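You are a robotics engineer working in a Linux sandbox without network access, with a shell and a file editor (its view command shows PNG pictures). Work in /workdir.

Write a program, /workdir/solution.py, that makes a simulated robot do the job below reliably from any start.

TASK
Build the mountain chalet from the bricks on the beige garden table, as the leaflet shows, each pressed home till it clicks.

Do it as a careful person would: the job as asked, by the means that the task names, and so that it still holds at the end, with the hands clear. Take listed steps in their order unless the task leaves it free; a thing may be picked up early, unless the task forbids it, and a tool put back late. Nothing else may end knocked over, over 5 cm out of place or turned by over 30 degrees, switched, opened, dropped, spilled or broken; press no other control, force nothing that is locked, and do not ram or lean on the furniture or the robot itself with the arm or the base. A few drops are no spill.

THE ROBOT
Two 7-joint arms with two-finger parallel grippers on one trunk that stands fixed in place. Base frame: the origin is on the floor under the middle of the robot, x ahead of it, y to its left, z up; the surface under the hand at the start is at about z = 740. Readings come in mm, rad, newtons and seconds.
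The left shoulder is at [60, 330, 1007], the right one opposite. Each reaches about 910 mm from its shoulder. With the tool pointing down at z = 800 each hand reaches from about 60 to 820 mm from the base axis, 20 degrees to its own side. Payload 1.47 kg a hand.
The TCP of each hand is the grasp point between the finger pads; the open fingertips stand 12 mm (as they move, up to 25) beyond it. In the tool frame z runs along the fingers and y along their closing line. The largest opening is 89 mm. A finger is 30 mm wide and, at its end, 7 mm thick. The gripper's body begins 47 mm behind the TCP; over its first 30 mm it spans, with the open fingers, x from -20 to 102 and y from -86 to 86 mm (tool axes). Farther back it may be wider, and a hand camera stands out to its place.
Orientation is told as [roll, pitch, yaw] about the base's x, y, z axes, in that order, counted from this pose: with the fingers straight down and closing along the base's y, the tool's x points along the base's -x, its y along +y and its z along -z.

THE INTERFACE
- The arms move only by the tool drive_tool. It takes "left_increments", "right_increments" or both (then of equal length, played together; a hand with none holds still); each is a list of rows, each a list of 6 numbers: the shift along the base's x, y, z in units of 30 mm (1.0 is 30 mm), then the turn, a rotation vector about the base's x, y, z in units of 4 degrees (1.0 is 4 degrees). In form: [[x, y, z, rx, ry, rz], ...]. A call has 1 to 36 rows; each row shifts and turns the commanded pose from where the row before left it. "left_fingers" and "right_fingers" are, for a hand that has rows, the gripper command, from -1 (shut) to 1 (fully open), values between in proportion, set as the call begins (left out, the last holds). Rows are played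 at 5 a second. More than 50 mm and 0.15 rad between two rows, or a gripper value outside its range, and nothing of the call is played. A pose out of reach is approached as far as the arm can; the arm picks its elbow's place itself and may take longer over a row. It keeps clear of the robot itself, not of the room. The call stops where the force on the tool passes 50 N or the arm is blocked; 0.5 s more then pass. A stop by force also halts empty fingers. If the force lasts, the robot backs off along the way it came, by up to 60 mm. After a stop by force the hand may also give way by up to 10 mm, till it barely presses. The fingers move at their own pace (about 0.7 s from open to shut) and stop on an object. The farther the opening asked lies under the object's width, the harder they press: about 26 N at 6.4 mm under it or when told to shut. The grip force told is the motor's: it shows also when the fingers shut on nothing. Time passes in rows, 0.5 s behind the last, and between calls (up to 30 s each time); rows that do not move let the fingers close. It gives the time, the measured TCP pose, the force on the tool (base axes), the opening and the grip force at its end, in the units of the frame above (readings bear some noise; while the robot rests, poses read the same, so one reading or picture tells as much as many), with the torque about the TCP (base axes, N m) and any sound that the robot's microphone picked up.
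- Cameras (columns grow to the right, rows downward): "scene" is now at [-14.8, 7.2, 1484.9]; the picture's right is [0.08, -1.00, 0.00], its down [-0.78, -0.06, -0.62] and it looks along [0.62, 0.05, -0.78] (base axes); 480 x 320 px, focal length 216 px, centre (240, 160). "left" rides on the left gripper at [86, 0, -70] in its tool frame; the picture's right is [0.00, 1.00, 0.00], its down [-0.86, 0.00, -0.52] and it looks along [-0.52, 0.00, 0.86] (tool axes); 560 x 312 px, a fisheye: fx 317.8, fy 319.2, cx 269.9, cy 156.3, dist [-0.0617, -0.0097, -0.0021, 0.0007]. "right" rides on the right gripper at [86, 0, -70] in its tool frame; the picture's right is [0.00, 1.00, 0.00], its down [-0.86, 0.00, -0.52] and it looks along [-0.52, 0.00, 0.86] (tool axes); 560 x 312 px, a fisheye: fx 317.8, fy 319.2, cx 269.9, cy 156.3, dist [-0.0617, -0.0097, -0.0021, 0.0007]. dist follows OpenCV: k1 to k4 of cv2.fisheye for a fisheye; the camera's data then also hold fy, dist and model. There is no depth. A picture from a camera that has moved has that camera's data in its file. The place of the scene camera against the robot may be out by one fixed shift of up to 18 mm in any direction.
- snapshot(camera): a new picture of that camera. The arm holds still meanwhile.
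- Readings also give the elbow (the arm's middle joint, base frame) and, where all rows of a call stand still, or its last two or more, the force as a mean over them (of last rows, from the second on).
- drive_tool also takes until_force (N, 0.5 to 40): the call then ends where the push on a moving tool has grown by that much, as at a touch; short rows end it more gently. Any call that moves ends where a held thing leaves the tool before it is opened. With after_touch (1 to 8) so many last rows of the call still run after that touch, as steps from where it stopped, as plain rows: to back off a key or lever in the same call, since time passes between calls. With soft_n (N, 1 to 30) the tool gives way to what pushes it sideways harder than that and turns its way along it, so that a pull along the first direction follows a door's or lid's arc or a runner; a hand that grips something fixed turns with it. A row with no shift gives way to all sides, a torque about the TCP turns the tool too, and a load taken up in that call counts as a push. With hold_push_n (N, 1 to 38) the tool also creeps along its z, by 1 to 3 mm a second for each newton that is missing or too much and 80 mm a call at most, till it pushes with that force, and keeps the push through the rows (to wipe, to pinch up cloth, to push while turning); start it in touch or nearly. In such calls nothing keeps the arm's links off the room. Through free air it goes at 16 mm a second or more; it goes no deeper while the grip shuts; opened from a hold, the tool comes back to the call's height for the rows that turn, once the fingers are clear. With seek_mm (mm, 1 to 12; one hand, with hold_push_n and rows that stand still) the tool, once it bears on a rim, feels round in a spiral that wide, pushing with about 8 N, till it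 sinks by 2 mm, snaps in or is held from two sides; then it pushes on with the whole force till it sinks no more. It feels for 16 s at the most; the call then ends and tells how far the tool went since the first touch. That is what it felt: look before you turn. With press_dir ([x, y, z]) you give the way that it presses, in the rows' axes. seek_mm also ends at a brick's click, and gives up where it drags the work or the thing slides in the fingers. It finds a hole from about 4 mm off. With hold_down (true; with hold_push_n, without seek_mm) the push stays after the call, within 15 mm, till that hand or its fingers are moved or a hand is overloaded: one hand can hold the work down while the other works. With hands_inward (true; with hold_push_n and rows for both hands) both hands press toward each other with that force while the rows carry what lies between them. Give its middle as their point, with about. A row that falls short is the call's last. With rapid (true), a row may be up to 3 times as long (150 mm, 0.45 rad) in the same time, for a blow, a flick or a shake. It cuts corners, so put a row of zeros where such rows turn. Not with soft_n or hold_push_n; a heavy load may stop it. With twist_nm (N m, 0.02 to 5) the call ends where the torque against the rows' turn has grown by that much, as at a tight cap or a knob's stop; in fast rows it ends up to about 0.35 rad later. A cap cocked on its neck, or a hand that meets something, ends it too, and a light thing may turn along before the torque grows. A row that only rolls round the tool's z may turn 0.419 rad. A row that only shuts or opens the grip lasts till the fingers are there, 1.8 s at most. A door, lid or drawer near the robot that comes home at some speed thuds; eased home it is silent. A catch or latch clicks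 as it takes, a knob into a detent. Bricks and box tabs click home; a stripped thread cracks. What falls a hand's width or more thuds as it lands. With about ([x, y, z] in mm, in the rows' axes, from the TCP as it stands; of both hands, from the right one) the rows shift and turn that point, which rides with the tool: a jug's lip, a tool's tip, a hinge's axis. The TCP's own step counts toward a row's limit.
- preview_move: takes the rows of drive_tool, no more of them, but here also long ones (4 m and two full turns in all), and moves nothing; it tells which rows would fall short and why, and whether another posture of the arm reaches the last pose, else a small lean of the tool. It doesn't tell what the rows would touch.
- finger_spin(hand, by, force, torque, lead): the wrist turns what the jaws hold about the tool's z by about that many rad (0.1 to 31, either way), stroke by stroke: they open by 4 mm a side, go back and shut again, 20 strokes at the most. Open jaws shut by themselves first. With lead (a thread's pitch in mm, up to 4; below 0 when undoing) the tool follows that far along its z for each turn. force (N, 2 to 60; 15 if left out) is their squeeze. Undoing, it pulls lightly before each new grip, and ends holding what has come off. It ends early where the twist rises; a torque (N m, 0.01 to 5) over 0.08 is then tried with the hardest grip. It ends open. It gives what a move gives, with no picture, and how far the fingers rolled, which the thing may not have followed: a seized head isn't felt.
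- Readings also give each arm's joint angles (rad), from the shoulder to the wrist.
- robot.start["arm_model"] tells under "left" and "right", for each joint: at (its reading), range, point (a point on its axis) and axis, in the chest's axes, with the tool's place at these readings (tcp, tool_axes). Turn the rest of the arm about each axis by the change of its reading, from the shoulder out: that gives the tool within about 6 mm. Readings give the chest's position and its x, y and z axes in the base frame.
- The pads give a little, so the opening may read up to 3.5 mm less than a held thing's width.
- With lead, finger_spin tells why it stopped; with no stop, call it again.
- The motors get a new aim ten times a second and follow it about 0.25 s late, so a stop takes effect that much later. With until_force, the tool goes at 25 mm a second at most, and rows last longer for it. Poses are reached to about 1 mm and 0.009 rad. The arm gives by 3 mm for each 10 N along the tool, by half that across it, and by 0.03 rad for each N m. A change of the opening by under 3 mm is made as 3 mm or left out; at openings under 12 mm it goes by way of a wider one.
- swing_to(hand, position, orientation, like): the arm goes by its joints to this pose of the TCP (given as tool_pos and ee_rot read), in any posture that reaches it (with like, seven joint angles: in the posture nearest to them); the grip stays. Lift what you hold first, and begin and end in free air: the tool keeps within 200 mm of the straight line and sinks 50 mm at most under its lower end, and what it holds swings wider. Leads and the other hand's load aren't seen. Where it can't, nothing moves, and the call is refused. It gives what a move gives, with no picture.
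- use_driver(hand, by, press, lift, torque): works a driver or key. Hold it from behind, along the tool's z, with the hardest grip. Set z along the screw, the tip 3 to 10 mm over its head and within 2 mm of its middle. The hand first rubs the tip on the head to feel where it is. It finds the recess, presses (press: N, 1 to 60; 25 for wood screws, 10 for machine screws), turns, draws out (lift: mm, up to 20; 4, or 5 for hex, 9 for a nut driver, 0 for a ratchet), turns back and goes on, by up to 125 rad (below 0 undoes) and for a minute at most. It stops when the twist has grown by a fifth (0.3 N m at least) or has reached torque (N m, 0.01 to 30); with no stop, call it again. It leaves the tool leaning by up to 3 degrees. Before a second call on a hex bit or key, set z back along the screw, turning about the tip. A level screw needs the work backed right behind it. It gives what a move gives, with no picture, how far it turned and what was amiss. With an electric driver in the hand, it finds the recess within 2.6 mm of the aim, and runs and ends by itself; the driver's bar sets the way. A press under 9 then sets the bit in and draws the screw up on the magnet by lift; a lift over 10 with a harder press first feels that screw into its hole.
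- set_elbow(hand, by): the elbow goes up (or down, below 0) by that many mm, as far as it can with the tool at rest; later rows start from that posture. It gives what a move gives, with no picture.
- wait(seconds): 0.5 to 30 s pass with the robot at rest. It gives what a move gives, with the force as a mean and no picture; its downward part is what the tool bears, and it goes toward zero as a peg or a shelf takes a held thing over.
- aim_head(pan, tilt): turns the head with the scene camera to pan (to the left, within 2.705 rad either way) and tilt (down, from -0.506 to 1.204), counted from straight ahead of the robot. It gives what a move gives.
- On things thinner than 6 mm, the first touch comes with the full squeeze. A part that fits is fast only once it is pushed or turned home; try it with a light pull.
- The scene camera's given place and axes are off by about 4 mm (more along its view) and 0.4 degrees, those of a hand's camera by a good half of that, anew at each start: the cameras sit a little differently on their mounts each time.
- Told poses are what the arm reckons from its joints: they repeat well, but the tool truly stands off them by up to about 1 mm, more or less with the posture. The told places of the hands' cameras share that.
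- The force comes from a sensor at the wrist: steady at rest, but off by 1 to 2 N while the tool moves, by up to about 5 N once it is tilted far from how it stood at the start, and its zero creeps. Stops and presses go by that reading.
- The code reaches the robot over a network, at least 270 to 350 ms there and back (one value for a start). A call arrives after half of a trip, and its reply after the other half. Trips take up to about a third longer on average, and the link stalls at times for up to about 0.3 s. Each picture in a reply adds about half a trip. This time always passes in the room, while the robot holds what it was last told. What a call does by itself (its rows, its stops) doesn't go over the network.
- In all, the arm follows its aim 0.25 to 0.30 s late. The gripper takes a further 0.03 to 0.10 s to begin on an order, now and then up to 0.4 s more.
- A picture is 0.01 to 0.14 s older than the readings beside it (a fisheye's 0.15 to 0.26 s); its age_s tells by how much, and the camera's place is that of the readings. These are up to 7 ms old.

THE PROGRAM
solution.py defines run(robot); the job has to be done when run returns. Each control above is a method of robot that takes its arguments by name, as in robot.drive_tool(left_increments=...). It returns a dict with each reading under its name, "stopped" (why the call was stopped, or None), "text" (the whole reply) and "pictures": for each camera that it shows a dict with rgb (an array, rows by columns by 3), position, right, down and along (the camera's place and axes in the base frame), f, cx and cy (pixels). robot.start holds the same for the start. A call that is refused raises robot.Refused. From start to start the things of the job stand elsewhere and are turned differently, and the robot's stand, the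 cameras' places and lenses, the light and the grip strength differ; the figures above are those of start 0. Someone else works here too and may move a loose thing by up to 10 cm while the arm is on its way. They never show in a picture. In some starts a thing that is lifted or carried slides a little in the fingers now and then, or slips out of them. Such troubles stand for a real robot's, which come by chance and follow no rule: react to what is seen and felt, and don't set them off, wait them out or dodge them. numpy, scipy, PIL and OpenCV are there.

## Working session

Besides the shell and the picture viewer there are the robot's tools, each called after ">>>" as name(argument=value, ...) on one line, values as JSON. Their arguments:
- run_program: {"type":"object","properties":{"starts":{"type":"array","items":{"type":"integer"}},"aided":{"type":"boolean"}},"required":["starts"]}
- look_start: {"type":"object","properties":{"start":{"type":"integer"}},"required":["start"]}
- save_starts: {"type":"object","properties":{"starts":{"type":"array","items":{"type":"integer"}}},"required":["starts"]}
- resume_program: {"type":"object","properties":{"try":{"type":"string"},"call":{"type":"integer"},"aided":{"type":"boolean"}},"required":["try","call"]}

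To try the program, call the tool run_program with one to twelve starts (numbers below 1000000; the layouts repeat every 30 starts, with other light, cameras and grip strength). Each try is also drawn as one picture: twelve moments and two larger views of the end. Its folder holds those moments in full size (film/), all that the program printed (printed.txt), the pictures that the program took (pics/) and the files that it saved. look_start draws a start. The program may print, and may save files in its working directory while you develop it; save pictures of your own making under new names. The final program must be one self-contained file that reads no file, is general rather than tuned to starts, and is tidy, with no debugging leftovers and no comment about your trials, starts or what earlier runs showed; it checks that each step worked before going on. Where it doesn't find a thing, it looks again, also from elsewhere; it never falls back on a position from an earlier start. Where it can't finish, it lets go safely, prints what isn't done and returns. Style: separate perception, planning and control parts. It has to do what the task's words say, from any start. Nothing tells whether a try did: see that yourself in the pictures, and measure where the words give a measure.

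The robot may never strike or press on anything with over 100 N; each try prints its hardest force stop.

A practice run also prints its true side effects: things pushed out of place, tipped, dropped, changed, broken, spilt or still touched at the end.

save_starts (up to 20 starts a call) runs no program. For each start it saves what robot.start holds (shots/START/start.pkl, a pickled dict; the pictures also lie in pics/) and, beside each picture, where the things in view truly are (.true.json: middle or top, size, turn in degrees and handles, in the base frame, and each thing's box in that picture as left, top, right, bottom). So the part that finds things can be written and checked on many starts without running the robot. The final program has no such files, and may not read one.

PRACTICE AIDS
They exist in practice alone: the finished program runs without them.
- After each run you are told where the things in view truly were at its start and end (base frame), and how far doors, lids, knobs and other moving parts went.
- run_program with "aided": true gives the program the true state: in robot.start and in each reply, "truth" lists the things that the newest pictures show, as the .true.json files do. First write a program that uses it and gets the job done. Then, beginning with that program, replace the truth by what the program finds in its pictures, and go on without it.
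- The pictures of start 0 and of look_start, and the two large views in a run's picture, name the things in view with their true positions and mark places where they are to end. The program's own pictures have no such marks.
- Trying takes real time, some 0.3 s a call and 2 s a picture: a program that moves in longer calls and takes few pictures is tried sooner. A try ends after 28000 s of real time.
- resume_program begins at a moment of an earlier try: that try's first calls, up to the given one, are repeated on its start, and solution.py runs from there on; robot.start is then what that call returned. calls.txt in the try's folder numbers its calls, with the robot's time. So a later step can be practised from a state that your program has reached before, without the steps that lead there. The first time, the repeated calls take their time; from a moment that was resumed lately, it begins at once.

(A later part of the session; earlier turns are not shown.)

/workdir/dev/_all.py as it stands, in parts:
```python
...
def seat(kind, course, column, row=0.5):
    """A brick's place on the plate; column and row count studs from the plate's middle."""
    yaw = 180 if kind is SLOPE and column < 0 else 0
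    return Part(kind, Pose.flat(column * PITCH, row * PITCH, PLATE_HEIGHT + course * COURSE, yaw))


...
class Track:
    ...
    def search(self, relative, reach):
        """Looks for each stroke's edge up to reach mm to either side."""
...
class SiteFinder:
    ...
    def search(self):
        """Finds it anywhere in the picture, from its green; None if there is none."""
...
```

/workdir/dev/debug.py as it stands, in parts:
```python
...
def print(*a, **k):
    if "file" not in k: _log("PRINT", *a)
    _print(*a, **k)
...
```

```bash
cd /workdir && cat > dev/presses.py <<'E'
import re,sys,glob,numpy as np
np.set_printoptions(precision=1,suppress=True,linewidth=200)
num=lambda s:np.array(s.split(),float)
def presses(path):
    rows=[];meas=None;yaw=0;n=0;held=None;out=[]
    for l in open(path):
        if m:=re.search(r't\d+ n(\d+) d\[(.*?)\] -> (\w) \[(.*?)\] h(-?\d+).*F\[(.*?)\]',l): rows.append((num(m[2]),num(m[4]),num(m[6]),float(m[5]),'click' in l))
        elif m:=re.search(r'track \[.*?\] y(-?[\d.]+)',l): yaw=float(m[1])
        elif m:=re.search(r'held d\[(.*?)\] sup([\d.]+)',l): held=(num(m[1]),float(m[2]))
        elif m:=re.search(r'MEAS seat(\d+) err uvz\[(.*?)\] rot\[(.*?)\]',l): meas=(int(m[1]),num(m[2]),num(m[3]));rows=[]
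        elif '== fill' in l: n=0
        elif '== press_from' in l: n=-9;rows=[]
        elif m:=re.search(r'PRESS click=(\w+) z-lowest \[(.*?)\]',l):
            home=rows[-1][1]-num(m[2])+[0,0,2 if n>=0 else 3];out.append(dict(seat=meas[0],n=n,home=home,rows=rows,click=m[1]=='True',yaw=yaw,meas=meas,held=held,after=None));n+=1
        elif m:=re.search(r'AFTER.*xyz \[(.*?)\] rot\[(.*?)\]',l): out[-1]['after']=(num(m[1]),num(m[2]))
    return out
if __name__=='__main__':
  for path in sorted(glob.glob(f'/workdir/runs/{sys.argv[1]}*/log.txt')):
    for p in presses(path):
        R=p['rows'];h=np.radians(R[-1][3]);A=np.array([[-np.cos(h),-np.sin(h)],[-np.sin(h),np.cos(h)]])
        f=[r[2][2] for r in R];z=[r[1][2]-p['home'][2] for r in R]
        i=next((k for k,x in enumerate(f) if x>0.9),0);j=next((k for k,x in enumerate(f) if x>4),i)
        if len(sys.argv)>2 and p['click'] and p['n']==0: continue
        print(path.split('/')[3][9:],f"s{p['seat']:2d} n{p['n']} {'ok' if p['click'] else 'XX'} touch{A@(R[i][1]-p['home'])[:2]}",' '.join(f'{z[k]:.1f}@{f[k]:.0f}' for k in range(i,len(R)-1)),'|',p['after'][0] if p['after'] else '')
E
python dev/presses.py 013 | grep -E "n0" | cut -c1-150 | awk '{print}' | head -100
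```

```text
61 s 0 n0 ok touch[-0.  -0.5] 3.6@2 3.4@6 3.1@10 2.9@13 0.5@14 -0.2@18 -1.6@19 -1.4@0 -1.4@-0 30.8@-0 223.0@0 72.9@0 25.5@0 -8.0@1 -7.9@1 | [-0.5 -0.1
61 s 1 n0 ok touch[0.4 0.2] 3.3@3 3.0@8 2.8@12 2.6@16 -0.3@15 0.2@2 0.1@0 31.6@0 223.2@1 73.3@0 26.0@0 -5.9@0 -5.7@0 | [-0.1  0.  -0.2]
61 s 2 n0 ok touch[-0.2  0.1] 3.6@3 3.6@7 3.6@10 3.4@15 -1.4@12 -1.4@17 -2.6@20 -2.4@2 -3.0@0 29.6@-0 220.9@0 73.0@1 24.6@0 -6.6@1 -6.4@1 | [-1.   0.2
61 s 3 n0 ok touch[-0.3 -0.8] 3.4@2 3.2@7 2.9@13 2.8@17 -0.1@17 0.0@2 0.0@1 31.9@0 203.2@0 53.9@0 5.4@0 -25.2@0 -25.2@2 | [-0.6  0.9  0.3]
61 s 4 n0 ok touch[0.8 0.3] 3.7@2 3.4@6 3.0@12 2.7@16 0.2@16 0.2@-0 0.3@0 32.8@0 53.9@0 5.1@-0 -26.3@0 -26.2@0 | [0.3 0.4 0. ]
61 s 5 n0 ok touch[ 0.  -0.5] 2.9@2 2.7@6 2.5@10 2.2@13 -0.6@13 -0.7@3 -1.3@0 31.0@0 203.5@0 52.9@0 6.5@0 -26.4@0 -26.4@0 | [-0.8  0.4  0.7]
61 s 6 n0 ok touch[ 0.5 -0.1] 4.2@2 4.1@4 3.3@8 3.1@12 0.7@14 0.3@18 0.6@2 0.6@0 31.8@0 34.7@0 -12.5@0 -44.3@1 -44.3@1 | [-0.2  0.4 -0.4]
61 s 7 n0 ok touch[-0.8  0.2] 3.5@2 3.1@7 2.7@13 0.4@14 -0.4@19 -2.9@19 -2.3@-0 -2.2@0 29.9@0 34.9@1 -13.8@1 -44.9@1 -44.5@1 | [-1.4  0.3  2.3]
61 s 8 n0 ok touch[ 0.3 -0.1] 2.5@2 2.0@7 -0.7@7 -0.7@1 -0.7@0 31.7@0 34.5@0 -14.4@0 -45.7@1 -45.7@1 | [ 0.1  0.6 -0.1]
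61 s 9 n0 XX touch[-0.1  0.2] 3.4@4 3.5@9 3.2@12 1.8@15 -0.2@17 -7.8@11 | 
62 s 0 n0 ok touch[ 0.4 -0.3] 3.4@2 3.2@7 3.0@11 2.8@15 0.1@15 -0.0@19 -0.1@24 -0.1@1 -0.3@-0 32.1@-0 73.7@-0 25.1@-0 -7.0@-0 -6.6@-0 | [-0.4  0.3  0.
62 s 1 n0 XX touch[ 0.3 -0.4] 4.1@2 4.0@7 4.0@10 4.0@14 3.9@19 3.8@22 3.5@25 3.4@29 1.3@30 1.1@34 -3.2@49 26.3@-1 58.3@-1 12.4@-1 -3.2@0 -3.0@0 28.5@-
63 s 0 n0 ok touch[-0.1 -0.1] 4.5@4 4.5@11 4.2@17 -0.5@13 0.0@1 -0.2@0 31.9@-0 73.5@0 25.9@-0 -7.0@-0 -5.1@2 | [0.3 1.  0. ]
63 s 1 n0 ok touch[-0.2  0.8] 3.2@3 2.9@6 2.6@13 -0.1@14 -0.2@20 -0.1@1 -0.4@-0 31.5@0 72.7@0 24.3@-0 -7.8@0 -7.9@0 | [-0.2  0.  -0.2]
63 s 2 n0 ok touch[0.  0.5] 3.3@2 2.9@9 2.5@14 0.0@16 -0.3@23 -1.5@26 -1.2@3 -2.4@0 29.7@-0 73.7@-0 26.2@0 -6.9@0 -6.8@0 | [-1.1  1.   1.4]
63 s 3 n0 XX touch[0.4 0.3] 5.0@2 4.9@7 4.4@14 4.0@19 3.8@24 2.6@27 2.3@32 1.6@39 | 
63 s 4 n0 ok touch[0.5 0.4] 3.3@2 2.8@6 -0.2@6 -0.2@1 0.0@0 31.8@-0 203.0@0 51.9@0 5.4@0 -26.6@0 -26.3@0 -7.9@0 -26.2@1 -26.2@0 5.2@0 203.4@0 54.7@0 6
63 s 5 n0 ok touch[-0.3 -0.9] 3.5@2 3.0@10 1.6@13 0.5@17 0.1@22 -1.0@26 -0.6@2 -1.4@-0 30.9@-0 54.3@-0 6.3@0 -25.9@0 -25.5@0 | [0.4 0.5 0.5]
63 s 6 n0 ok touch[-0.1  0.2] 3.2@4 3.1@9 2.6@15 -0.2@15 -0.2@0 -0.1@0 31.5@-0 184.5@0 34.8@0 -13.1@1 -45.3@0 -45.0@0 -27.1@0 -45.0@1 -45.0@0 -12.6@0 
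63 s 7 n0 ok touch[-0.6  0.2] 2.8@3 2.4@11 1.9@16 -0.4@16 -0.5@22 -1.6@26 -1.1@2 -1.5@0 30.4@-0 34.0@-0 -13.3@-0 -45.9@-0 -45.7@-0 | [-1.2  0.6  1.1]
63 s 8 n0 XX touch[-0.2 -0.2] 4.2@2 4.2@7 4.2@14 3.2@16 1.9@18 0.3@20 -0.2@24 -9.0@17 | 
64 s 0 n0 ok touch[0.1 0. ] 3.2@2 2.9@7 2.8@12 1.4@15 0.0@19 -0.1@23 -1.3@27 -0.8@2 -1.7@-0 31.0@0 72.9@0 25.0@0 -7.0@0 -6.9@0 | [-0.7  0.2  0.5]
64 s 1 n0 ok touch[ 0.1 -0.3] 3.0@2 2.7@7 2.5@10 2.2@15 -0.5@16 -0.7@21 -0.6@1 -0.6@-0 31.9@-0 72.7@-0 24.9@0 -6.8@0 -6.8@0 | [-0.5  0.1  0.2]
64 s 2 n0 ok touch[0.5 0.7] 3.8@2 3.5@8 3.0@12 0.7@12 0.7@17 0.3@22 -0.7@25 -0.2@2 -1.2@0 31.5@0 222.7@0 73.6@0 25.8@0 -6.1@0 -5.3@3 | [-1.1  0.2  0.2
64 s 3 n0 ok touch[-0.9  0.3] 3.8@3 3.5@7 3.3@11 3.1@18 0.4@17 0.3@22 -0.4@25 0.2@2 -0.6@0 31.6@0 199.7@0 50.7@-0 2.6@-0 -29.8@0 -29.5@0 | [-0.1  0.7 
64 s 4 n0 ok touch[0.3 0.3] 3.1@1 3.0@4 2.8@7 2.4@13 -0.1@13 -0.1@18 0.0@1 0.0@0 31.4@0 53.1@0 6.4@0 -26.6@-0 -25.8@2 | [-0.5 -0.2 -0.2]
64 s 5 n0 ok touch[0.1 0.5] 3.1@3 2.9@6 2.6@12 0.2@12 0.1@19 -0.1@22 -1.0@27 -0.5@2 -0.5@0 31.1@0 203.3@-0 53.4@0 5.8@0 -26.5@0 -26.1@0 | [-1.   0.2  
64 s 6 n0 XX touch[0.2 0. ] 4.3@2 4.3@7 4.3@12 4.1@17 3.9@21 3.1@27 1.8@28 0.4@31 -0.0@35 -0.5@38 | 
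64 s 7 n0 ok touch[-0.1  0. ] 3.5@4 3.2@8 2.9@13 0.7@14 0.6@20 0.1@24 -1.5@28 -1.1@2 -2.2@0 29.6@0 185.7@0 35.9@-0 -12.1@-0 -44.5@0 -44.1@0 | [-0.4  0
64 s 8 n0 XX touch[ 0.2 -0. ] 3.6@3 3.6@9 3.6@12 3.6@16 2.1@19 0.6@21 -0.5@23 -8.4@18 | 
65 s 0 n0 ok touch[ 0.3 -0.8] 3.4@3 3.2@6 3.1@9 2.8@12 0.2@13 0.0@17 -0.1@21 -0.9@24 0.0@2 -1.3@-0 30.8@-0 221.9@-0 73.8@0 26.1@-0 -7.1@-0 -6.5@2 | [ 
65 s 1 n0 XX touch[ 1.3 -0.1] 4.0@3 4.0@6 4.0@11 4.1@14 3.2@18 2.8@22 2.6@26 0.2@27 -0.0@32 -0.3@36 | 
66 s 0 n0 ok touch[-0.1 -0.2] 3.5@2 3.0@7 3.0@10 2.6@14 0.0@16 0.0@19 -0.6@24 -0.4@2 -1.0@-0 30.5@-0 72.5@-0 26.9@-0 -6.5@-0 -6.1@-0 | [ 0.1 -0.   0.6
66 s 1 n0 ok touch[0.3 0.4] 3.4@2 3.3@6 3.0@11 2.6@14 0.2@15 0.1@19 -0.1@23 0.3@-0 0.3@-0 32.5@-0 71.4@-1 25.3@-0 -6.3@-0 -5.7@-0 11.8@-1 -5.5@0 -5.3@
66 s 2 n0 ok touch[-0.1  0.4] 2.9@3 2.6@7 2.4@11 2.2@14 -0.3@16 -0.3@19 -0.8@23 -0.1@1 -0.7@-0 31.2@-1 222.5@-1 72.1@-0 23.4@0 -7.1@-0 -6.7@-0 | [-0.7
66 s 3 n0 ok touch[-0.6  0.3] 3.1@1 2.9@4 2.7@8 2.4@12 2.3@14 -0.4@16 -0.4@1 0.3@0 31.8@0 203.3@-0 54.0@-0 5.7@-0 -26.7@-0 -26.4@-0 | [-0.9 -0.3  0.3]
66 s 4 n0 ok touch[-0.4  0.1] 3.2@1 3.2@3 1.4@6 0.2@8 0.5@-1 0.7@-1 33.0@-0 54.4@-0 6.5@-0 -25.7@-0 -25.5@-0 | [-0.5  0.6 -0.3]
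66 s 5 n0 XX touch[-0.   0.6] 4.4@2 4.3@6 4.3@10 4.4@14 3.8@17 3.5@22 3.4@24 2.8@28 0.2@30 0.1@33 0.1@38 | 
66 s 6 n0 ok touch[0.6 0.2] 3.4@3 3.2@6 2.9@11 2.5@15 0.0@15 0.2@-1 0.3@-0 32.4@-0 34.6@-0 -12.9@-0 -45.3@-0 -44.5@-0 -26.3@-0 -44.5@0 -44.4@-0 -13.5@
66 s 7 n0 ok touch[ 0.2 -0.3] 3.0@3 2.6@7 2.5@12 2.2@14 -0.4@14 -0.5@19 -0.9@24 -1.6@27 -0.9@2 -2.0@0 30.1@-0 33.9@-0 -14.1@-0 -45.9@-0 -45.9@-0 | [-1
66 s 8 n0 ok touch[-0.1  0.5] 2.4@3 2.0@6 -0.7@5 -0.5@0 -0.5@-0 31.1@-0 183.9@-0 34.5@0 -13.5@0 -45.6@0 -45.3@0 | [-1.3  0.2  0.6]
66 s 9 n0 ok touch[0.6 0.3] 3.5@2 3.3@7 3.1@10 3.0@13 -1.4@12 -1.5@16 -0.6@2 -1.5@0 30.7@0 182.6@0 33.8@0 -14.8@-0 -45.8@-0 -45.6@0 | [-0.   0.1  0.4]
66 s10 n0 ok touch[ 0.3 -0.2] 4.1@3 3.8@6 3.3@10 3.1@14 0.7@14 0.6@18 0.5@21 -0.3@26 -0.1@1 -0.6@-1 31.6@-0 14.6@-1 -32.7@-0 -64.6@-0 -64.5@-0 | [-0.4
66 s11 n0 ok touch[-0.2  0.1] 3.8@2 3.5@6 3.3@10 0.5@12 0.3@16 0.5@1 0.5@0 32.3@-0 165.7@-0 14.8@0 -32.1@0 -64.3@0 -64.0@0 | [-0.8 -0.1 -0.2]
66 s12 n0 ok touch[-0.2 -0.6] 3.8@2 3.6@7 3.5@10 3.3@14 -1.1@14 -0.6@2 -1.1@0 30.8@0 163.4@0 14.2@-0 -33.3@-0 -65.0@0 -64.8@0 | [-0.1 -0.2  0.1]
66 s13 n0 XX touch[-0.3 -0.4] 4.3@3 4.3@6 4.2@11 4.3@15 3.4@19 3.2@23 2.9@27 0.9@28 -0.4@32 -0.6@36 | 
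66 s14 n0 XX touch[0.2 0. ] 4.1@2 4.1@8 3.8@13 3.8@15 3.1@18 1.9@21 1.4@24 1.3@27 0.6@31 -5.8@26 -5.4@1 26.3@-0 -67.2@-0 -87.2@0 -87.0@0 -55.4@0 34.7@
66 s14 n0 XX touch[0.2 0.6] 4.2@2 4.2@6 4.2@9 4.2@13 4.2@17 2.6@20 1.9@22 1.8@26 1.1@30 -9.7@19 -8.9@2 22.1@0 -66.0@0 -87.5@0 -87.5@0 -55.5@0 34.8@0 -
66 s14 n0 ok touch[-0.3 -0.3] 3.8@2 3.8@3 3.7@8 3.7@10 3.8@15 3.7@18 2.2@20 1.8@23 1.6@29 0.2@30 -2.2@31 -2.2@1 -2.2@0 29.6@0 -4.1@-0 -52.0@0 -84.5@0 
66 s15 n0 ok touch[-0.3 -0.1] 8.2@6 8.1@8 8.2@12 8.2@14 8.3@16 8.1@18 7.9@23 7.1@24 6.1@27 6.2@14 6.1@-0 27.8@-0 27.6@0 60.1@0 15.2@-0 126.8@-0 16.6@1
67 s 0 n0 ok touch[ 0.3 -0.8] 3.6@3 3.5@6 3.3@10 3.1@13 0.3@13 0.7@2 0.7@0 32.5@-0 73.8@0 24.8@0 -5.5@-0 -5.5@0 | [-0.2 -0.2 -0.8]
67 s 1 n0 ok touch[-0.3  0.1] 3.4@3 3.2@5 3.0@9 2.9@13 0.3@14 0.1@19 0.4@-0 0.5@0 33.2@-0 73.2@0 26.6@-0 -5.8@0 -6.6@0 12.4@-0 -6.4@0 -6.4@0 25.2@-0 7
67 s 2 n0 ok touch[0.1 0.4] 4.1@3 4.1@7 4.2@11 4.2@15 4.0@19 3.0@22 2.9@26 -2.3@22 -1.9@1 -2.0@-0 30.0@-0 222.0@0 65.3@-0 22.3@-0 -6.7@-0 -7.2@-0 10.4
67 s 3 n0 ok touch[0.1 0.1] 3.1@2 2.8@6 2.7@11 2.6@14 2.3@17 -0.4@19 -0.3@3 -0.8@0 31.5@0 52.6@0 6.2@0 -26.8@0 -26.9@0 | [-0.2 -0.4  0.3]
67 s 4 n0 ok touch[-0.1  0.1] 3.4@2 3.1@7 3.0@11 2.7@15 -0.1@14 0.0@1 0.0@0 31.8@0 54.7@0 6.7@0 -25.2@0 -25.1@0 | [-1.2  0.2 -0.3]
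67 s 5 n0 ok touch[0.1 0. ] 2.5@2 2.1@6 1.8@9 1.7@13 -0.9@15 -1.0@18 -1.1@21 -1.0@3 -1.8@0 29.9@0 53.6@0 5.4@0 -27.1@0 -27.1@0 | [-1.5 -0.7  0.9]
67 s 6 n0 ok touch[-0.7  0.5] 3.6@3 3.2@6 3.1@10 2.9@14 0.6@15 0.5@19 0.3@22 -0.1@27 -0.6@30 -0.1@2 -0.3@0 31.3@0 184.6@0 22.6@-1 -16.4@-1 -42.8@-1 -4
67 s 7 n0 ok touch[-0.1 -0.5] 3.0@2 2.6@7 2.6@10 2.2@14 -0.6@14 -0.5@3 -0.7@0 31.2@0 33.5@0 -13.5@0 -45.7@0 -45.4@0 | [-1.3 -0.7  0.5]
67 s 8 n0 ok touch[-0.5 -0.3] 3.3@2 3.1@3 2.2@7 -0.4@9 -0.4@1 -0.3@0 32.1@0 29.2@0 -17.0@0 -49.5@0 -49.6@0 | [-1.8  0.1  0.7]
67 s 9 n0 ok touch[-0.4  0.1] 2.7@2 2.3@5 0.6@6 -0.2@9 -0.4@1 0.3@0 32.4@-0 184.7@0 33.6@0 -13.2@-0 -44.9@0 -44.8@0 -25.8@0 -44.3@0 -44.3@0 -13.5@0 18
67 s10 n0 ok touch[-0.6  1.2] 4.8@1 3.6@3 3.6@8 3.3@11 3.1@15 0.1@16 0.3@1 0.0@0 32.3@0 15.3@0 -32.9@0 -64.5@0 -64.3@0 | [-0.3 -0.5  0.1]
67 s11 n0 ok touch[-0.7  0.2] 2.8@2 2.6@6 2.4@11 2.1@14 -0.5@15 -0.2@1 -0.5@0 31.8@-0 14.4@0 -32.5@0 -65.2@0 -64.8@0 | [-0.1 -0.5 -0. ]
67 s12 n0 XX touch[0.2 0.2] 3.8@3 3.7@6 3.7@11 3.7@14 3.7@19 2.9@21 2.4@26 2.2@30 1.2@33 -0.3@35 -10.1@27 | 
68 s 0 n0 ok touch[-0.2 -0.3] 3.8@3 3.5@7 2.8@13 1.0@14 0.9@18 -0.3@23 0.2@0 0.2@-0 32.0@-0 222.1@-0 71.7@-0 25.2@-0 -7.8@-0 -7.4@0 | [-0.7  0.3 -0.1]
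68 s 1 n0 ok touch[-0.2  0.4] 3.7@2 3.4@7 3.2@11 2.4@15 0.5@16 0.4@21 -0.7@23 -0.4@1 -0.4@0 31.5@0 73.8@0 25.5@0 -6.7@0 -6.3@0 | [-0.5  0.7  0.7]
68 s 2 n0 ok touch[-0.   0.1] 2.8@1 2.5@6 2.4@9 2.2@12 -0.5@13 -0.6@17 -0.8@21 -0.6@1 -0.7@0 31.4@-0 223.1@-0 71.9@0 24.4@0 -6.9@0 -6.5@0 | [-2.2  0.1
68 s 3 n0 ok touch[ 0.5 -1.1] 3.3@2 3.3@4 3.0@8 2.8@12 0.1@13 0.0@18 -0.5@24 0.0@2 -1.0@0 31.0@0 202.7@0 53.0@0 5.7@0 -25.9@0 -25.5@-0 | [-0.2  0.2 -0
68 s 4 n0 ok touch[0.4 0. ] 3.4@2 3.1@6 2.9@11 0.1@13 -0.0@17 -0.1@20 -0.8@25 -0.1@1 -0.1@0 31.6@0 53.3@0 5.2@0 -25.9@-0 -25.8@0 | [-0.2  0.9  0. ]
68 s 5 n0 ok touch[ 0.1 -0.1] 3.4@1 3.0@7 2.8@10 2.6@15 -0.6@16 -0.4@1 0.2@-0 32.0@-0 203.7@-0 53.3@0 5.6@0 -26.7@0 -26.0@0 | [-1.3  0.1  0.1]
68 s 6 n0 ok touch[ 0.2 -0.3] 3.9@3 3.6@8 3.4@12 1.2@14 0.8@20 0.3@24 0.6@1 0.7@0 32.1@0 35.5@0 -12.8@0 -45.1@0 -44.7@1 | [ 0.2  0.5 -0.5]
68 s 7 n0 ok touch[-0.1 -0.1] 4.0@4 3.5@8 3.1@15 0.6@16 0.5@21 -0.4@25 0.1@-0 0.1@1 32.2@1 35.6@0 -12.4@1 -45.2@0 -44.8@0 | [-1.  -0.2  0.1]
68 s 8 n0 ok touch[0. 0.] 3.0@2 2.1@7 -0.3@8 -0.4@14 -0.4@1 -0.4@1 31.3@1 185.1@1 37.0@-0 -13.7@0 -44.9@-0 -44.5@-0 | [-0.3  0.2  0.4]
68 s 9 n0 ok touch[-0.2  0.1] 3.0@2 2.7@6 0.2@7 -0.0@1 0.3@0 32.1@-0 184.5@-0 35.6@1 -11.8@1 -43.9@1 -44.0@1 -26.2@1 -44.0@1 -44.0@1 -12.3@0 34.2@1 -1
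68 s10 n0 ok touch[0.3 0.5] 5.2@1 4.9@1 5.9@1 4.9@1 3.9@1 3.4@5 3.1@10 2.7@16 0.3@16 0.2@23 -0.6@28 -0.1@2 -0.1@1 31.5@1 165.2@1 15.6@-0 -31.9@-0 -64.
68 s11 n0 ok touch[-0.1 -0. ] 3.6@2 3.2@7 2.9@11 2.4@14 0.3@16 0.1@20 -0.7@22 -0.3@1 -1.5@-0 31.0@-1 15.9@-0 -31.6@-0 -65.1@0 -65.0@-0 | [-0.3  0.3  0
68 s12 n0 ok touch[ 0.5 -0.6] 3.9@3 4.0@8 4.0@11 4.1@15 3.4@18 2.3@20 1.5@22 0.9@26 -2.7@24 -3.8@-2 -2.8@-0 29.2@-1 163.6@-0 12.8@1 164.7@1 10.4@-0 -3
68 s13 n0 ok touch[0.  0.2] 4.1@2 3.7@7 3.3@10 2.6@13 0.7@17 0.6@19 -0.3@22 0.2@1 -0.5@-0 31.6@-1 -5.8@-0 -52.0@-0 -83.4@-0 -83.6@-1 -65.7@-0 -83.6@0 
68 s14 n0 XX touch[0.2 0.3] 3.9@4 3.9@8 3.8@14 3.7@19 2.0@21 1.7@26 -0.3@29 -2.1@32 | 
68 s14 n0 ok touch[-0.2  0.4] 5.5@1 5.6@1 4.4@1 3.3@3 3.1@8 2.8@12 0.1@14 0.0@20 -0.5@23 -0.2@1 -0.5@1 31.0@0 146.9@1 -3.7@0 -51.0@0 -82.8@-0 -82.5@0 
68 s15 n0 ok touch[ 0.7 -0.1] 4.4@2 4.1@4 3.4@9 0.7@10 0.7@2 0.7@1 32.4@0 | [-0.4  0.4 -0.4]
69 s 0 n0 XX touch[0.8 0.3] 4.4@1 4.4@3 4.4@10 4.4@12 4.4@17 4.0@20 3.8@23 3.7@28 2.3@31 1.3@33 0.9@37 | 
70 s 0 n0 ok touch[ 0.1 -0. ] 3.4@3 2.8@7 2.5@13 2.3@16 -0.2@16 -0.1@2 -0.1@0 32.3@0 72.2@0 25.0@0 -7.0@0 -7.3@0 | [0.2 0.5 0.2]
70 s 1 n0 XX touch[0.7 0.1] 4.5@4 4.5@7 4.6@13 3.9@17 3.5@21 3.3@25 2.1@29 1.6@32 1.2@37 | 
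84 s 0 n0 ok touch[ 0.3 -0. ] 3.4@2 3.2@7 3.0@11 2.6@14 0.1@15 0.1@1 0.1@0 32.3@-0 74.2@-0 25.7@-0 -5.8@0 -5.3@-0 | [-0.2  0.4 -0.6]
84 s 1 n0 XX touch[ 0.5 -0.1] 4.2@3 4.3@8 4.2@10 4.2@16 4.0@20 3.5@23 3.4@26 2.8@31 -0.2@31 -0.5@35 | 
89 s 0 n0 ok touch[-0.3 -0.4] 3.8@2 3.7@6 3.5@9 3.2@12 0.8@14 0.7@19 0.6@23 -0.0@26 0.8@1 0.6@-0 32.0@-1 223.7@-0 75.0@0 25.5@0 -6.4@0 -6.4@1 | [ 1.7 
89 s 1 n0 XX touch[ 0.1 -0.6] 3.9@3 3.9@7 3.9@11 4.0@14 4.0@18 3.5@21 3.0@25 2.9@30 1.7@32 1.4@36 | 
```

```bash
cd /workdir && wc -l src/*.py dev/*.py && ls runs | tail -30
```

```text
   258 src/a_head.py
   169 src/b_camera.py
   112 src/c_fit.py
   381 src/d_find.py
   419 src/e_plan.py
   124 src/f_control.py
   326 src/g_job.py
  1789 dev/_all.py
     6 dev/build.py
    25 dev/cam.py
    67 dev/collect.py
    54 dev/colstat.py
    75 dev/debug.py
    43 dev/explore_lib.py
    15 dev/kin.py
    14 dev/mont.py
    24 dev/presses.py
     9 dev/t1.py
    15 dev/t10.py
    26 dev/t11.py
    10 dev/t12.py
    30 dev/t13.py
    14 dev/t14.py
    12 dev/t2.py
     7 dev/t20.py
    22 dev/t3.py
    14 dev/t4.py
     6 dev/t5.py
    12 dev/t6.py
    23 dev/t7.py
     6 dev/t7b.py
    14 dev/t8.py
    25 dev/t9.py
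    39 dev/util.py
    23 dev/util2.py
  4208 total
002_start1
004_start0
005_start0
006_start0
007_start0
008_start0
009_start0
010_start0
011_start31
011_start33
011_start35
011_start37
011_start54
011_start56
012_start0
013_start61
013_start62
013_start63
013_start64
013_start65
013_start66
013_start67
013_start68
013_start69
013_start70
013_start84
013_start89
```

```bash
cd /workdir && cat src/a_head.py src/f_control.py
```

```text
"""Build the mountain chalet of the leaflet from the loose bricks on the garden table.

Lengths are in mm, angles in degrees and forces in N, all in the robot's base frame.
The parts are: the model, perception, planning, control, and the job that ties them together.
"""
import itertools
from dataclasses import dataclass, replace

import cv2
import numpy as np
from scipy import ndimage
from scipy.optimize import least_squares
from scipy.spatial.transform import Rotation

# ---------------------------------------------------------------------------------------------
# Model: frames, bricks, the chalet and the hand
# ---------------------------------------------------------------------------------------------

TABLE_Z = 740.0
PITCH = 16.0
COURSE = 19.2
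PLATE_HEIGHT = 6.4
STUD_HEIGHT = 4.1
STUD_RADIUS = 4.7
HOLE_RADIUS = 2.8
SLOPE_LIP = 6.7
PLAY = 0.2
UP = np.array([0.0, 0.0, 1.0])
FINGERS_DOWN = np.diag([-1.0, 1.0, -1.0])


def wrap(angle, period=360.0):
    return (angle + period / 2) % period - period / 2


def unit(vector):
    return vector / np.maximum(np.linalg.norm(vector, axis=-1, keepdims=True), 1e-9)


def direction(angle):
    return np.array([np.cos(np.radians(angle)), np.sin(np.radians(angle)), 0.0])


def bearing(vector):
    return float(np.degrees(np.arctan2(vector[1], vector[0])))


def flat_distance(a, b):
    return float(np.hypot(a[0] - b[0], a[1] - b[1]))


def turn(x=0.0, y=0.0, z=0.0):
    """The rotation matrix of a rotation vector."""
    return cv2.Rodrigues(np.radians([float(x), float(y), float(z)]))[0]


@dataclass(frozen=True, eq=False)
class Pose:
    """A frame, given by its origin and its axes (the columns of a rotation matrix)."""
    origin: np.ndarray
    axes: np.ndarray

    @staticmethod
    def flat(x, y, z, yaw=0.0):
        return Pose(np.array([x, y, z], float), turn(z=yaw))

    def __matmul__(self, other):
        return Pose(self.outward(other.origin), self.axes @ other.axes)

    def inverse(self):
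        return Pose(-self.origin @ self.axes, self.axes.T)

    def outward(self, points):
        return np.asarray(points, float) @ self.axes.T + self.origin

    def inward(self, points):
        return (np.asarray(points, float) - self.origin) @ self.axes

    def shifted(self, shift):
        return Pose(self.origin + shift, self.axes)

    def nudged(self, change):
        """Shifted by change[:3] and turned about its origin by change[3:], in the outer axes."""
        return Pose(self.origin + change[:3], turn(*change[3:]) @ self.axes)

    def step_to(self, other):
        """The change by which it has to be nudged to become the other."""
        return np.append(other.origin - self.origin, Pose(other.origin, other.axes @ self.axes.T).rotation)

    def near(self, other, distance, angle):
        return bool((np.linalg.norm(self.step_to(other).reshape(2, 3), axis=1) < (distance, angle)).all())

    @property
    def yaw(self):
        return bearing(self.axes[:, 0])

    @property
    def rotation(self):
        return Rotation.from_matrix(self.axes).as_rotvec(degrees=True)

    @property
    def tilt(self):
        return float(np.degrees(np.arccos(np.clip(self.axes[2, 2], -1, 1))))


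HERE = Pose.flat(0, 0, 0)


class Shape:
    """A convex body: an outline in x and z drawn out along y, perhaps with hollow studs on top.

    Its edges are cut into strokes of a few points each, which the pictures are searched for.
    """
    STROKE = np.linspace(-0.4, 0.4, 5)

    def __init__(self, outline, half_length, studs=(), stroke_length=8.0):
        outline = np.array(outline, float)
        self.height = outline[:, 1].max()
        self.studs = np.array([(x, y, self.height) for x, y in studs]).reshape(-1, 3)
        near, far = (np.insert(outline, 1, y, axis=1) for y in (-half_length, half_length))
        self.corners = np.vstack([near, far])
        after = np.roll(np.arange(len(outline)), -1)
        self.normals = np.vstack([unit(np.cross(near[after] - near, [0, 1, 0])), [0, -1, 0], [0, 1, 0]])
        self.offsets = (self.corners @ self.normals.T).max(0)
        edges = [*zip(near, far), *zip(near, near[after]), *zip(far, far[after])]
        self._cut_strokes(edges, stroke_length)
        self._sample_faces(stroke_length / 2)
        self.hull = np.vstack([self.corners, self.strokes[self.polarity < 0, 2]])
        wire = np.vstack([self.corners, self.strokes[self.polarity == 0, 2]])
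        self.skin = np.vstack([self.hull, wire, self.faces])
        self.wire = wire - 1.5 * (wire @ self.normals.T > self.offsets - 1e-6) @ self.normals

    def _cut_strokes(self, edges, stroke_length):
        strokes, polarity = [], []
        for start, end in edges:
            count = max(1, round(np.linalg.norm(end - start) / stroke_length))
            for index in range(count):
                strokes.append(start + np.outer((index + 0.5 + self.STROKE) / count, end - start))
                polarity.append(0)
        for stud, (radius, sign), arc in itertools.product(
                self.studs, ((HOLE_RADIUS, 1), (STUD_RADIUS, -1)), range(6)):
            circle = np.array([direction(60 * (arc + part)) for part in self.STROKE])
            strokes.append(stud + STUD_HEIGHT * UP + radius * circle)
            polarity.append(sign)
        self.strokes = np.array(strokes)
        self.polarity = np.array(polarity)

    def _sample_faces(self, spacing):
        samples = []
        for normal, offset in zip(self.normals, self.offsets):
            corners = self.corners[abs(self.corners @ normal - offset) < 1e-6]
            first = unit(np.cross(normal, UP if abs(normal[1]) > 0.5 else [0, 1, 0]))
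            second = np.cross(normal, first)
            spans = [np.linspace(low, high, 2 * max(1, round((high - low) / spacing)) + 1)[1::2]
                     for low, high in ((min(corners @ axis), max(corners @ axis))
                                       for axis in (first, second))]
            grid = np.array([offset * normal + a * first + b * second
                             for a, b in itertools.product(*spans)])
            samples.append(grid[self.distance(grid) < 1e-6])
        self.faces = np.vstack(samples)

    def distance(self, points):
        """How far the points lie outside of the body, at least; negative inside."""
        return (points @ self.normals.T - self.offsets).max(-1)

    def hides(self, eye, points):
        """Which of the points the body or its studs hide from the eye."""
        rays = eye - points
        room = self.offsets - 0.25 - points @ self.normals.T
        rate = rays @ self.normals.T
        crossing = room / np.where(abs(rate) < 1e-9, 1e-9, rate)
        enter = np.where(rate < 0, crossing, 0).max(1)
        leave = np.where(rate >= 0, crossing, 1).min(1)
        hidden = enter < leave
        if len(self.studs) and eye[2] > self.height + STUD_HEIGHT:
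            lower = np.flatnonzero(~hidden & (points[:, 2] < self.height + 0.5))
            for level in (0.3 * STUD_HEIGHT, STUD_HEIGHT):
                along = (self.height + level - points[lower, 2]) / rays[lower, 2]
                passing = points[lower, :2] + along[:, None] * rays[lower, :2]
                gaps = np.linalg.norm(passing[:, None] - self.studs[:, :2], axis=-1)
                hidden[lower[gaps.min(1, initial=np.inf) < STUD_RADIUS]] = True
        return hidden


def studded(columns, rows, height, sloped=False):
    """A brick with its origin under its middle; a sloped one falls toward +x."""
    a = columns * PITCH / 2 - PLAY
    top = [(a, SLOPE_LIP), (0, height)] if sloped else [(a, height)]
    xs, ys = ((np.arange(n) - (n - 1) / 2) * PITCH for n in (columns, rows))
    studs = [(x, y) for x in xs for y in ys if x < 0 or not sloped]
    return Shape([(-a, 0), (-a, height), *top[::-1], (a, 0)], rows * PITCH / 2 - PLAY, studs)


@dataclass(frozen=True, eq=False)
class Kind:
    name: str
    colour: str
    shape: Shape
    symmetry: float


BRICK = studded(2, 3, COURSE)
GREY, BROWN, WHITE, BLUE, YELLOW = (Kind(f"{colour} brick", colour, BRICK, 180)
                                    for colour in ("grey", "brown", "white", "blue", "yellow"))
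SLOPE = Kind("red sloped brick", "red", studded(2, 3, COURSE, sloped=True), 360)
CHIMNEY = Kind("small grey brick", "grey", studded(2, 2, COURSE), 90)
PLATE = Kind("green base plate", "green", studded(8, 6, PLATE_HEIGHT), 180)
LEAFLET = Kind("leaflet", "white", Shape([(0, 0), (158, 285), (316, 0)], 210, stroke_length=24), 360)
LOOSE_KINDS = (GREY, BROWN, WHITE, BLUE, YELLOW, SLOPE, CHIMNEY)


@dataclass(frozen=True, eq=False)
class Part:
    """A brick of some kind at some pose."""
    kind: Kind
    pose: Pose

    @property
    def upright(self):
        return self.pose.tilt < 5

    def within(self, frame):
        return Part(self.kind, frame @ self.pose)

    @property
    def middle(self):
        return self.pose.outward(self.kind.shape.height / 2 * UP)

    @property
    def hull(self):
        return self.pose.outward(self.kind.shape.hull)


def seat(kind, course, column, row=0.5):
    """A brick's place on the plate; column and row count studs from the plate's middle."""
    yaw = 180 if kind is SLOPE and column < 0 else 0
    return Part(kind, Pose.flat(column * PITCH, row * PITCH, PLATE_HEIGHT + course * COURSE, yaw))


# Steps 2 to 8 of the leaflet. Within a step the middle goes first, so that no brick has to be
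# fitted between two others.
CHALET = (
    seat(BROWN, 0, 0), seat(GREY, 0, -2), seat(GREY, 0, 2),
    seat(BLUE, 1, 0), seat(WHITE, 1, -2), seat(WHITE, 1, 2),
    seat(BROWN, 2, -1), seat(BROWN, 2, 1),
    seat(SLOPE, 2, -3), seat(SLOPE, 2, 3),
    seat(YELLOW, 3, 0), seat(SLOPE, 3, -2), seat(SLOPE, 3, 2),
    seat(SLOPE, 4, -1), seat(SLOPE, 4, 1),
    seat(CHIMNEY, 5, 0, row=1),
)
BARE_PLATE = Part(PLATE, HERE)


def fingertip_reach(opening):
    """How far the fingertips stand beyond the TCP at an opening."""
    return float(np.interp(opening, (0, 30, 48, 64, 76, 89), (24.7, 25.0, 23.7, 20.8, 17.5, 12.6)))




# ---------------------------------------------------------------------------------------------
# Control
# ---------------------------------------------------------------------------------------------

STILL = np.zeros(6)
LEVEL = np.array([1.0, 1.0, 0.0])


class Trouble(Exception):
    """A step did not go as planned: the job has to look again and plan anew."""


class Arm:
    """Moves one arm. Each move is counted from the measured pose, so that errors do not add up."""
    ROW_UNITS = np.repeat([30.0, 4.0], 3)
    MOST_ROWS = 36
    TURN_PER_ROW = 7.0
    FAST, SLOW = 38.0, 9.0
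    SAG_OUTWARD = 0.25

    def __init__(self, robot, side):
        self.robot, self.side, self.reading = robot, side, robot.start
        self.heard_click = False

    def _read(self, name):
        return np.array(self.reading[f"{self.side}_{name}"], float)

    @property
    def tool(self):
        return Pose(self._read("tool_pos"), Rotation.from_euler("xyz", self._read("ee_rot")).as_matrix() @ FINGERS_DOWN)

    @property
    def opening(self):
        return float(self._read("opening"))

    @property
    def lift(self):
        """The upward force on the tool."""
        return self._read("ft_force")[2]

    def _drive(self, steps, opening=None, **options):
        """Plays the steps as rows; gives the reason if the robot stopped them."""
        rows = (np.array(steps) / self.ROW_UNITS).tolist()
        if opening is not None:
            options[f"{self.side}_fingers"] = float(np.clip(2 * opening / FULL_OPENING - 1, -1, 1))
        for first in range(0, len(rows), self.MOST_ROWS):
            options[f"{self.side}_increments"] = rows[first:first + self.MOST_ROWS]
            self.reading = self.robot.drive_tool(**options)
            self.heard_click |= "heard: click" in self.reading["text"]
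            if self.reading["stopped"]:
                break
        return self.reading["stopped"]

    def _steps(self, start, end, pace):
        """Steps of about pace mm from one pose to another, with a soft start and end."""
        size = max(np.linalg.norm(end.origin - start.origin) / pace, turning(self.side, start, end) / self.TURN_PER_ROW)
        lengths = [0, 0.5, *[1.0] * int(size), 0.5] if size > 0.3 else [0, 1]
        poses = list(between(self.side, start, end, np.cumsum(lengths) / sum(lengths)))
        return [a.step_to(b) for a, b in zip(poses, poses[1:])]

    def follow(self, route, opening=None, pace=FAST, **options):
        """Goes through the poses of the route and checks that it has come to the last."""
        steps = []
        for start, end in zip([self.tool, *route], route):
            if not start.near(end, 0.1, 0.1):
                steps += [*self._steps(start, end, pace), STILL]
        stopped = self._drive([*steps, STILL], opening, **options)
        if stopped or not self.tool.near(route[-1], 6, 3):
            raise Trouble(f"the {self.side} arm did not get there: {stopped or 'out of reach'}")

    def swing_to(self, goal, posture):
        """Goes to the goal by its joints, into the posture from which it reaches the whole table."""
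        if self.tool.near(goal, 10, 10) and abs(self._read("joint angles") - posture).max() < 0.6:
            return
        angles = Rotation.from_matrix(goal.axes @ FINGERS_DOWN).as_euler("xyz")
        try:
            self.reading = self.robot.swing_to(hand=self.side, position=goal.origin.tolist(),
                                               orientation=angles.tolist(), like=posture.tolist())
        except self.robot.Refused:
            self.follow([goal])

    def set_fingers(self, opening):
        self._drive([STILL] * 3, opening)

    def settle(self, goal):
        """Takes up the small error that a move leaves."""
        for gain in (1.0, 0.7, 0.7, 0.7):
            error = self.tool.step_to(goal)
            if np.hypot(*error[:2]) < 0.35 and abs(error[2]) < 0.8 and self.tool.near(goal, 1, 0.6):
                break
            self._drive([gain * error, STILL])

    def touch(self, goal, force):
        """Goes straight toward the goal till it feels the force; gives how far it fell short."""
        self._drive(self._steps(self.tool, goal, 5.0), until_force=force)
        return float(np.linalg.norm(self.tool.origin - goal.origin))

    def press(self, lowest, hardest):
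        """Pushes down toward the lowest point, step by step, till something clicks; then unloads.

        It gives up at that point or at the hardest force. The arm sags outward under load, so
        each step under load also draws it in.
        """
        start, idle, ordered = self.tool.origin, self.lift, np.zeros(3)
        inward = -direction(bearing(start - SHOULDERS[self.side]))
        self.heard_click = False
        while not self.heard_click and self.tool.origin[2] > lowest[2] and self.lift - idle < hardest and ordered[2] > -60:
            step = 0.7 * LEVEL * (lowest - self.tool.origin)
            step += 3.5 * (self.SAG_OUTWARD * inward - UP) if self.lift - idle > 1.5 else -1.6 * UP
            if self._drive([np.append(step, np.zeros(3)), STILL]):
                return self.heard_click
            ordered += step
        self._drive([np.append(self.tool.origin - start - ordered, np.zeros(3)) / 2] * 2 + [STILL])
        return self.heard_click

    def drag(self, shift, force):
        """Bears down on what the fingertips touch and draws it along."""
        sideways = self._steps(self.tool, self.tool.shifted(shift), 4.0)
        down = np.array([0, 0, -force / 1.4, 0, 0, 0])
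        stopped = self._drive([down / 2, down / 2, STILL, *sideways, STILL, -down, STILL])
        if stopped:
            raise Trouble(f"the plate would not slide: {stopped}")
```

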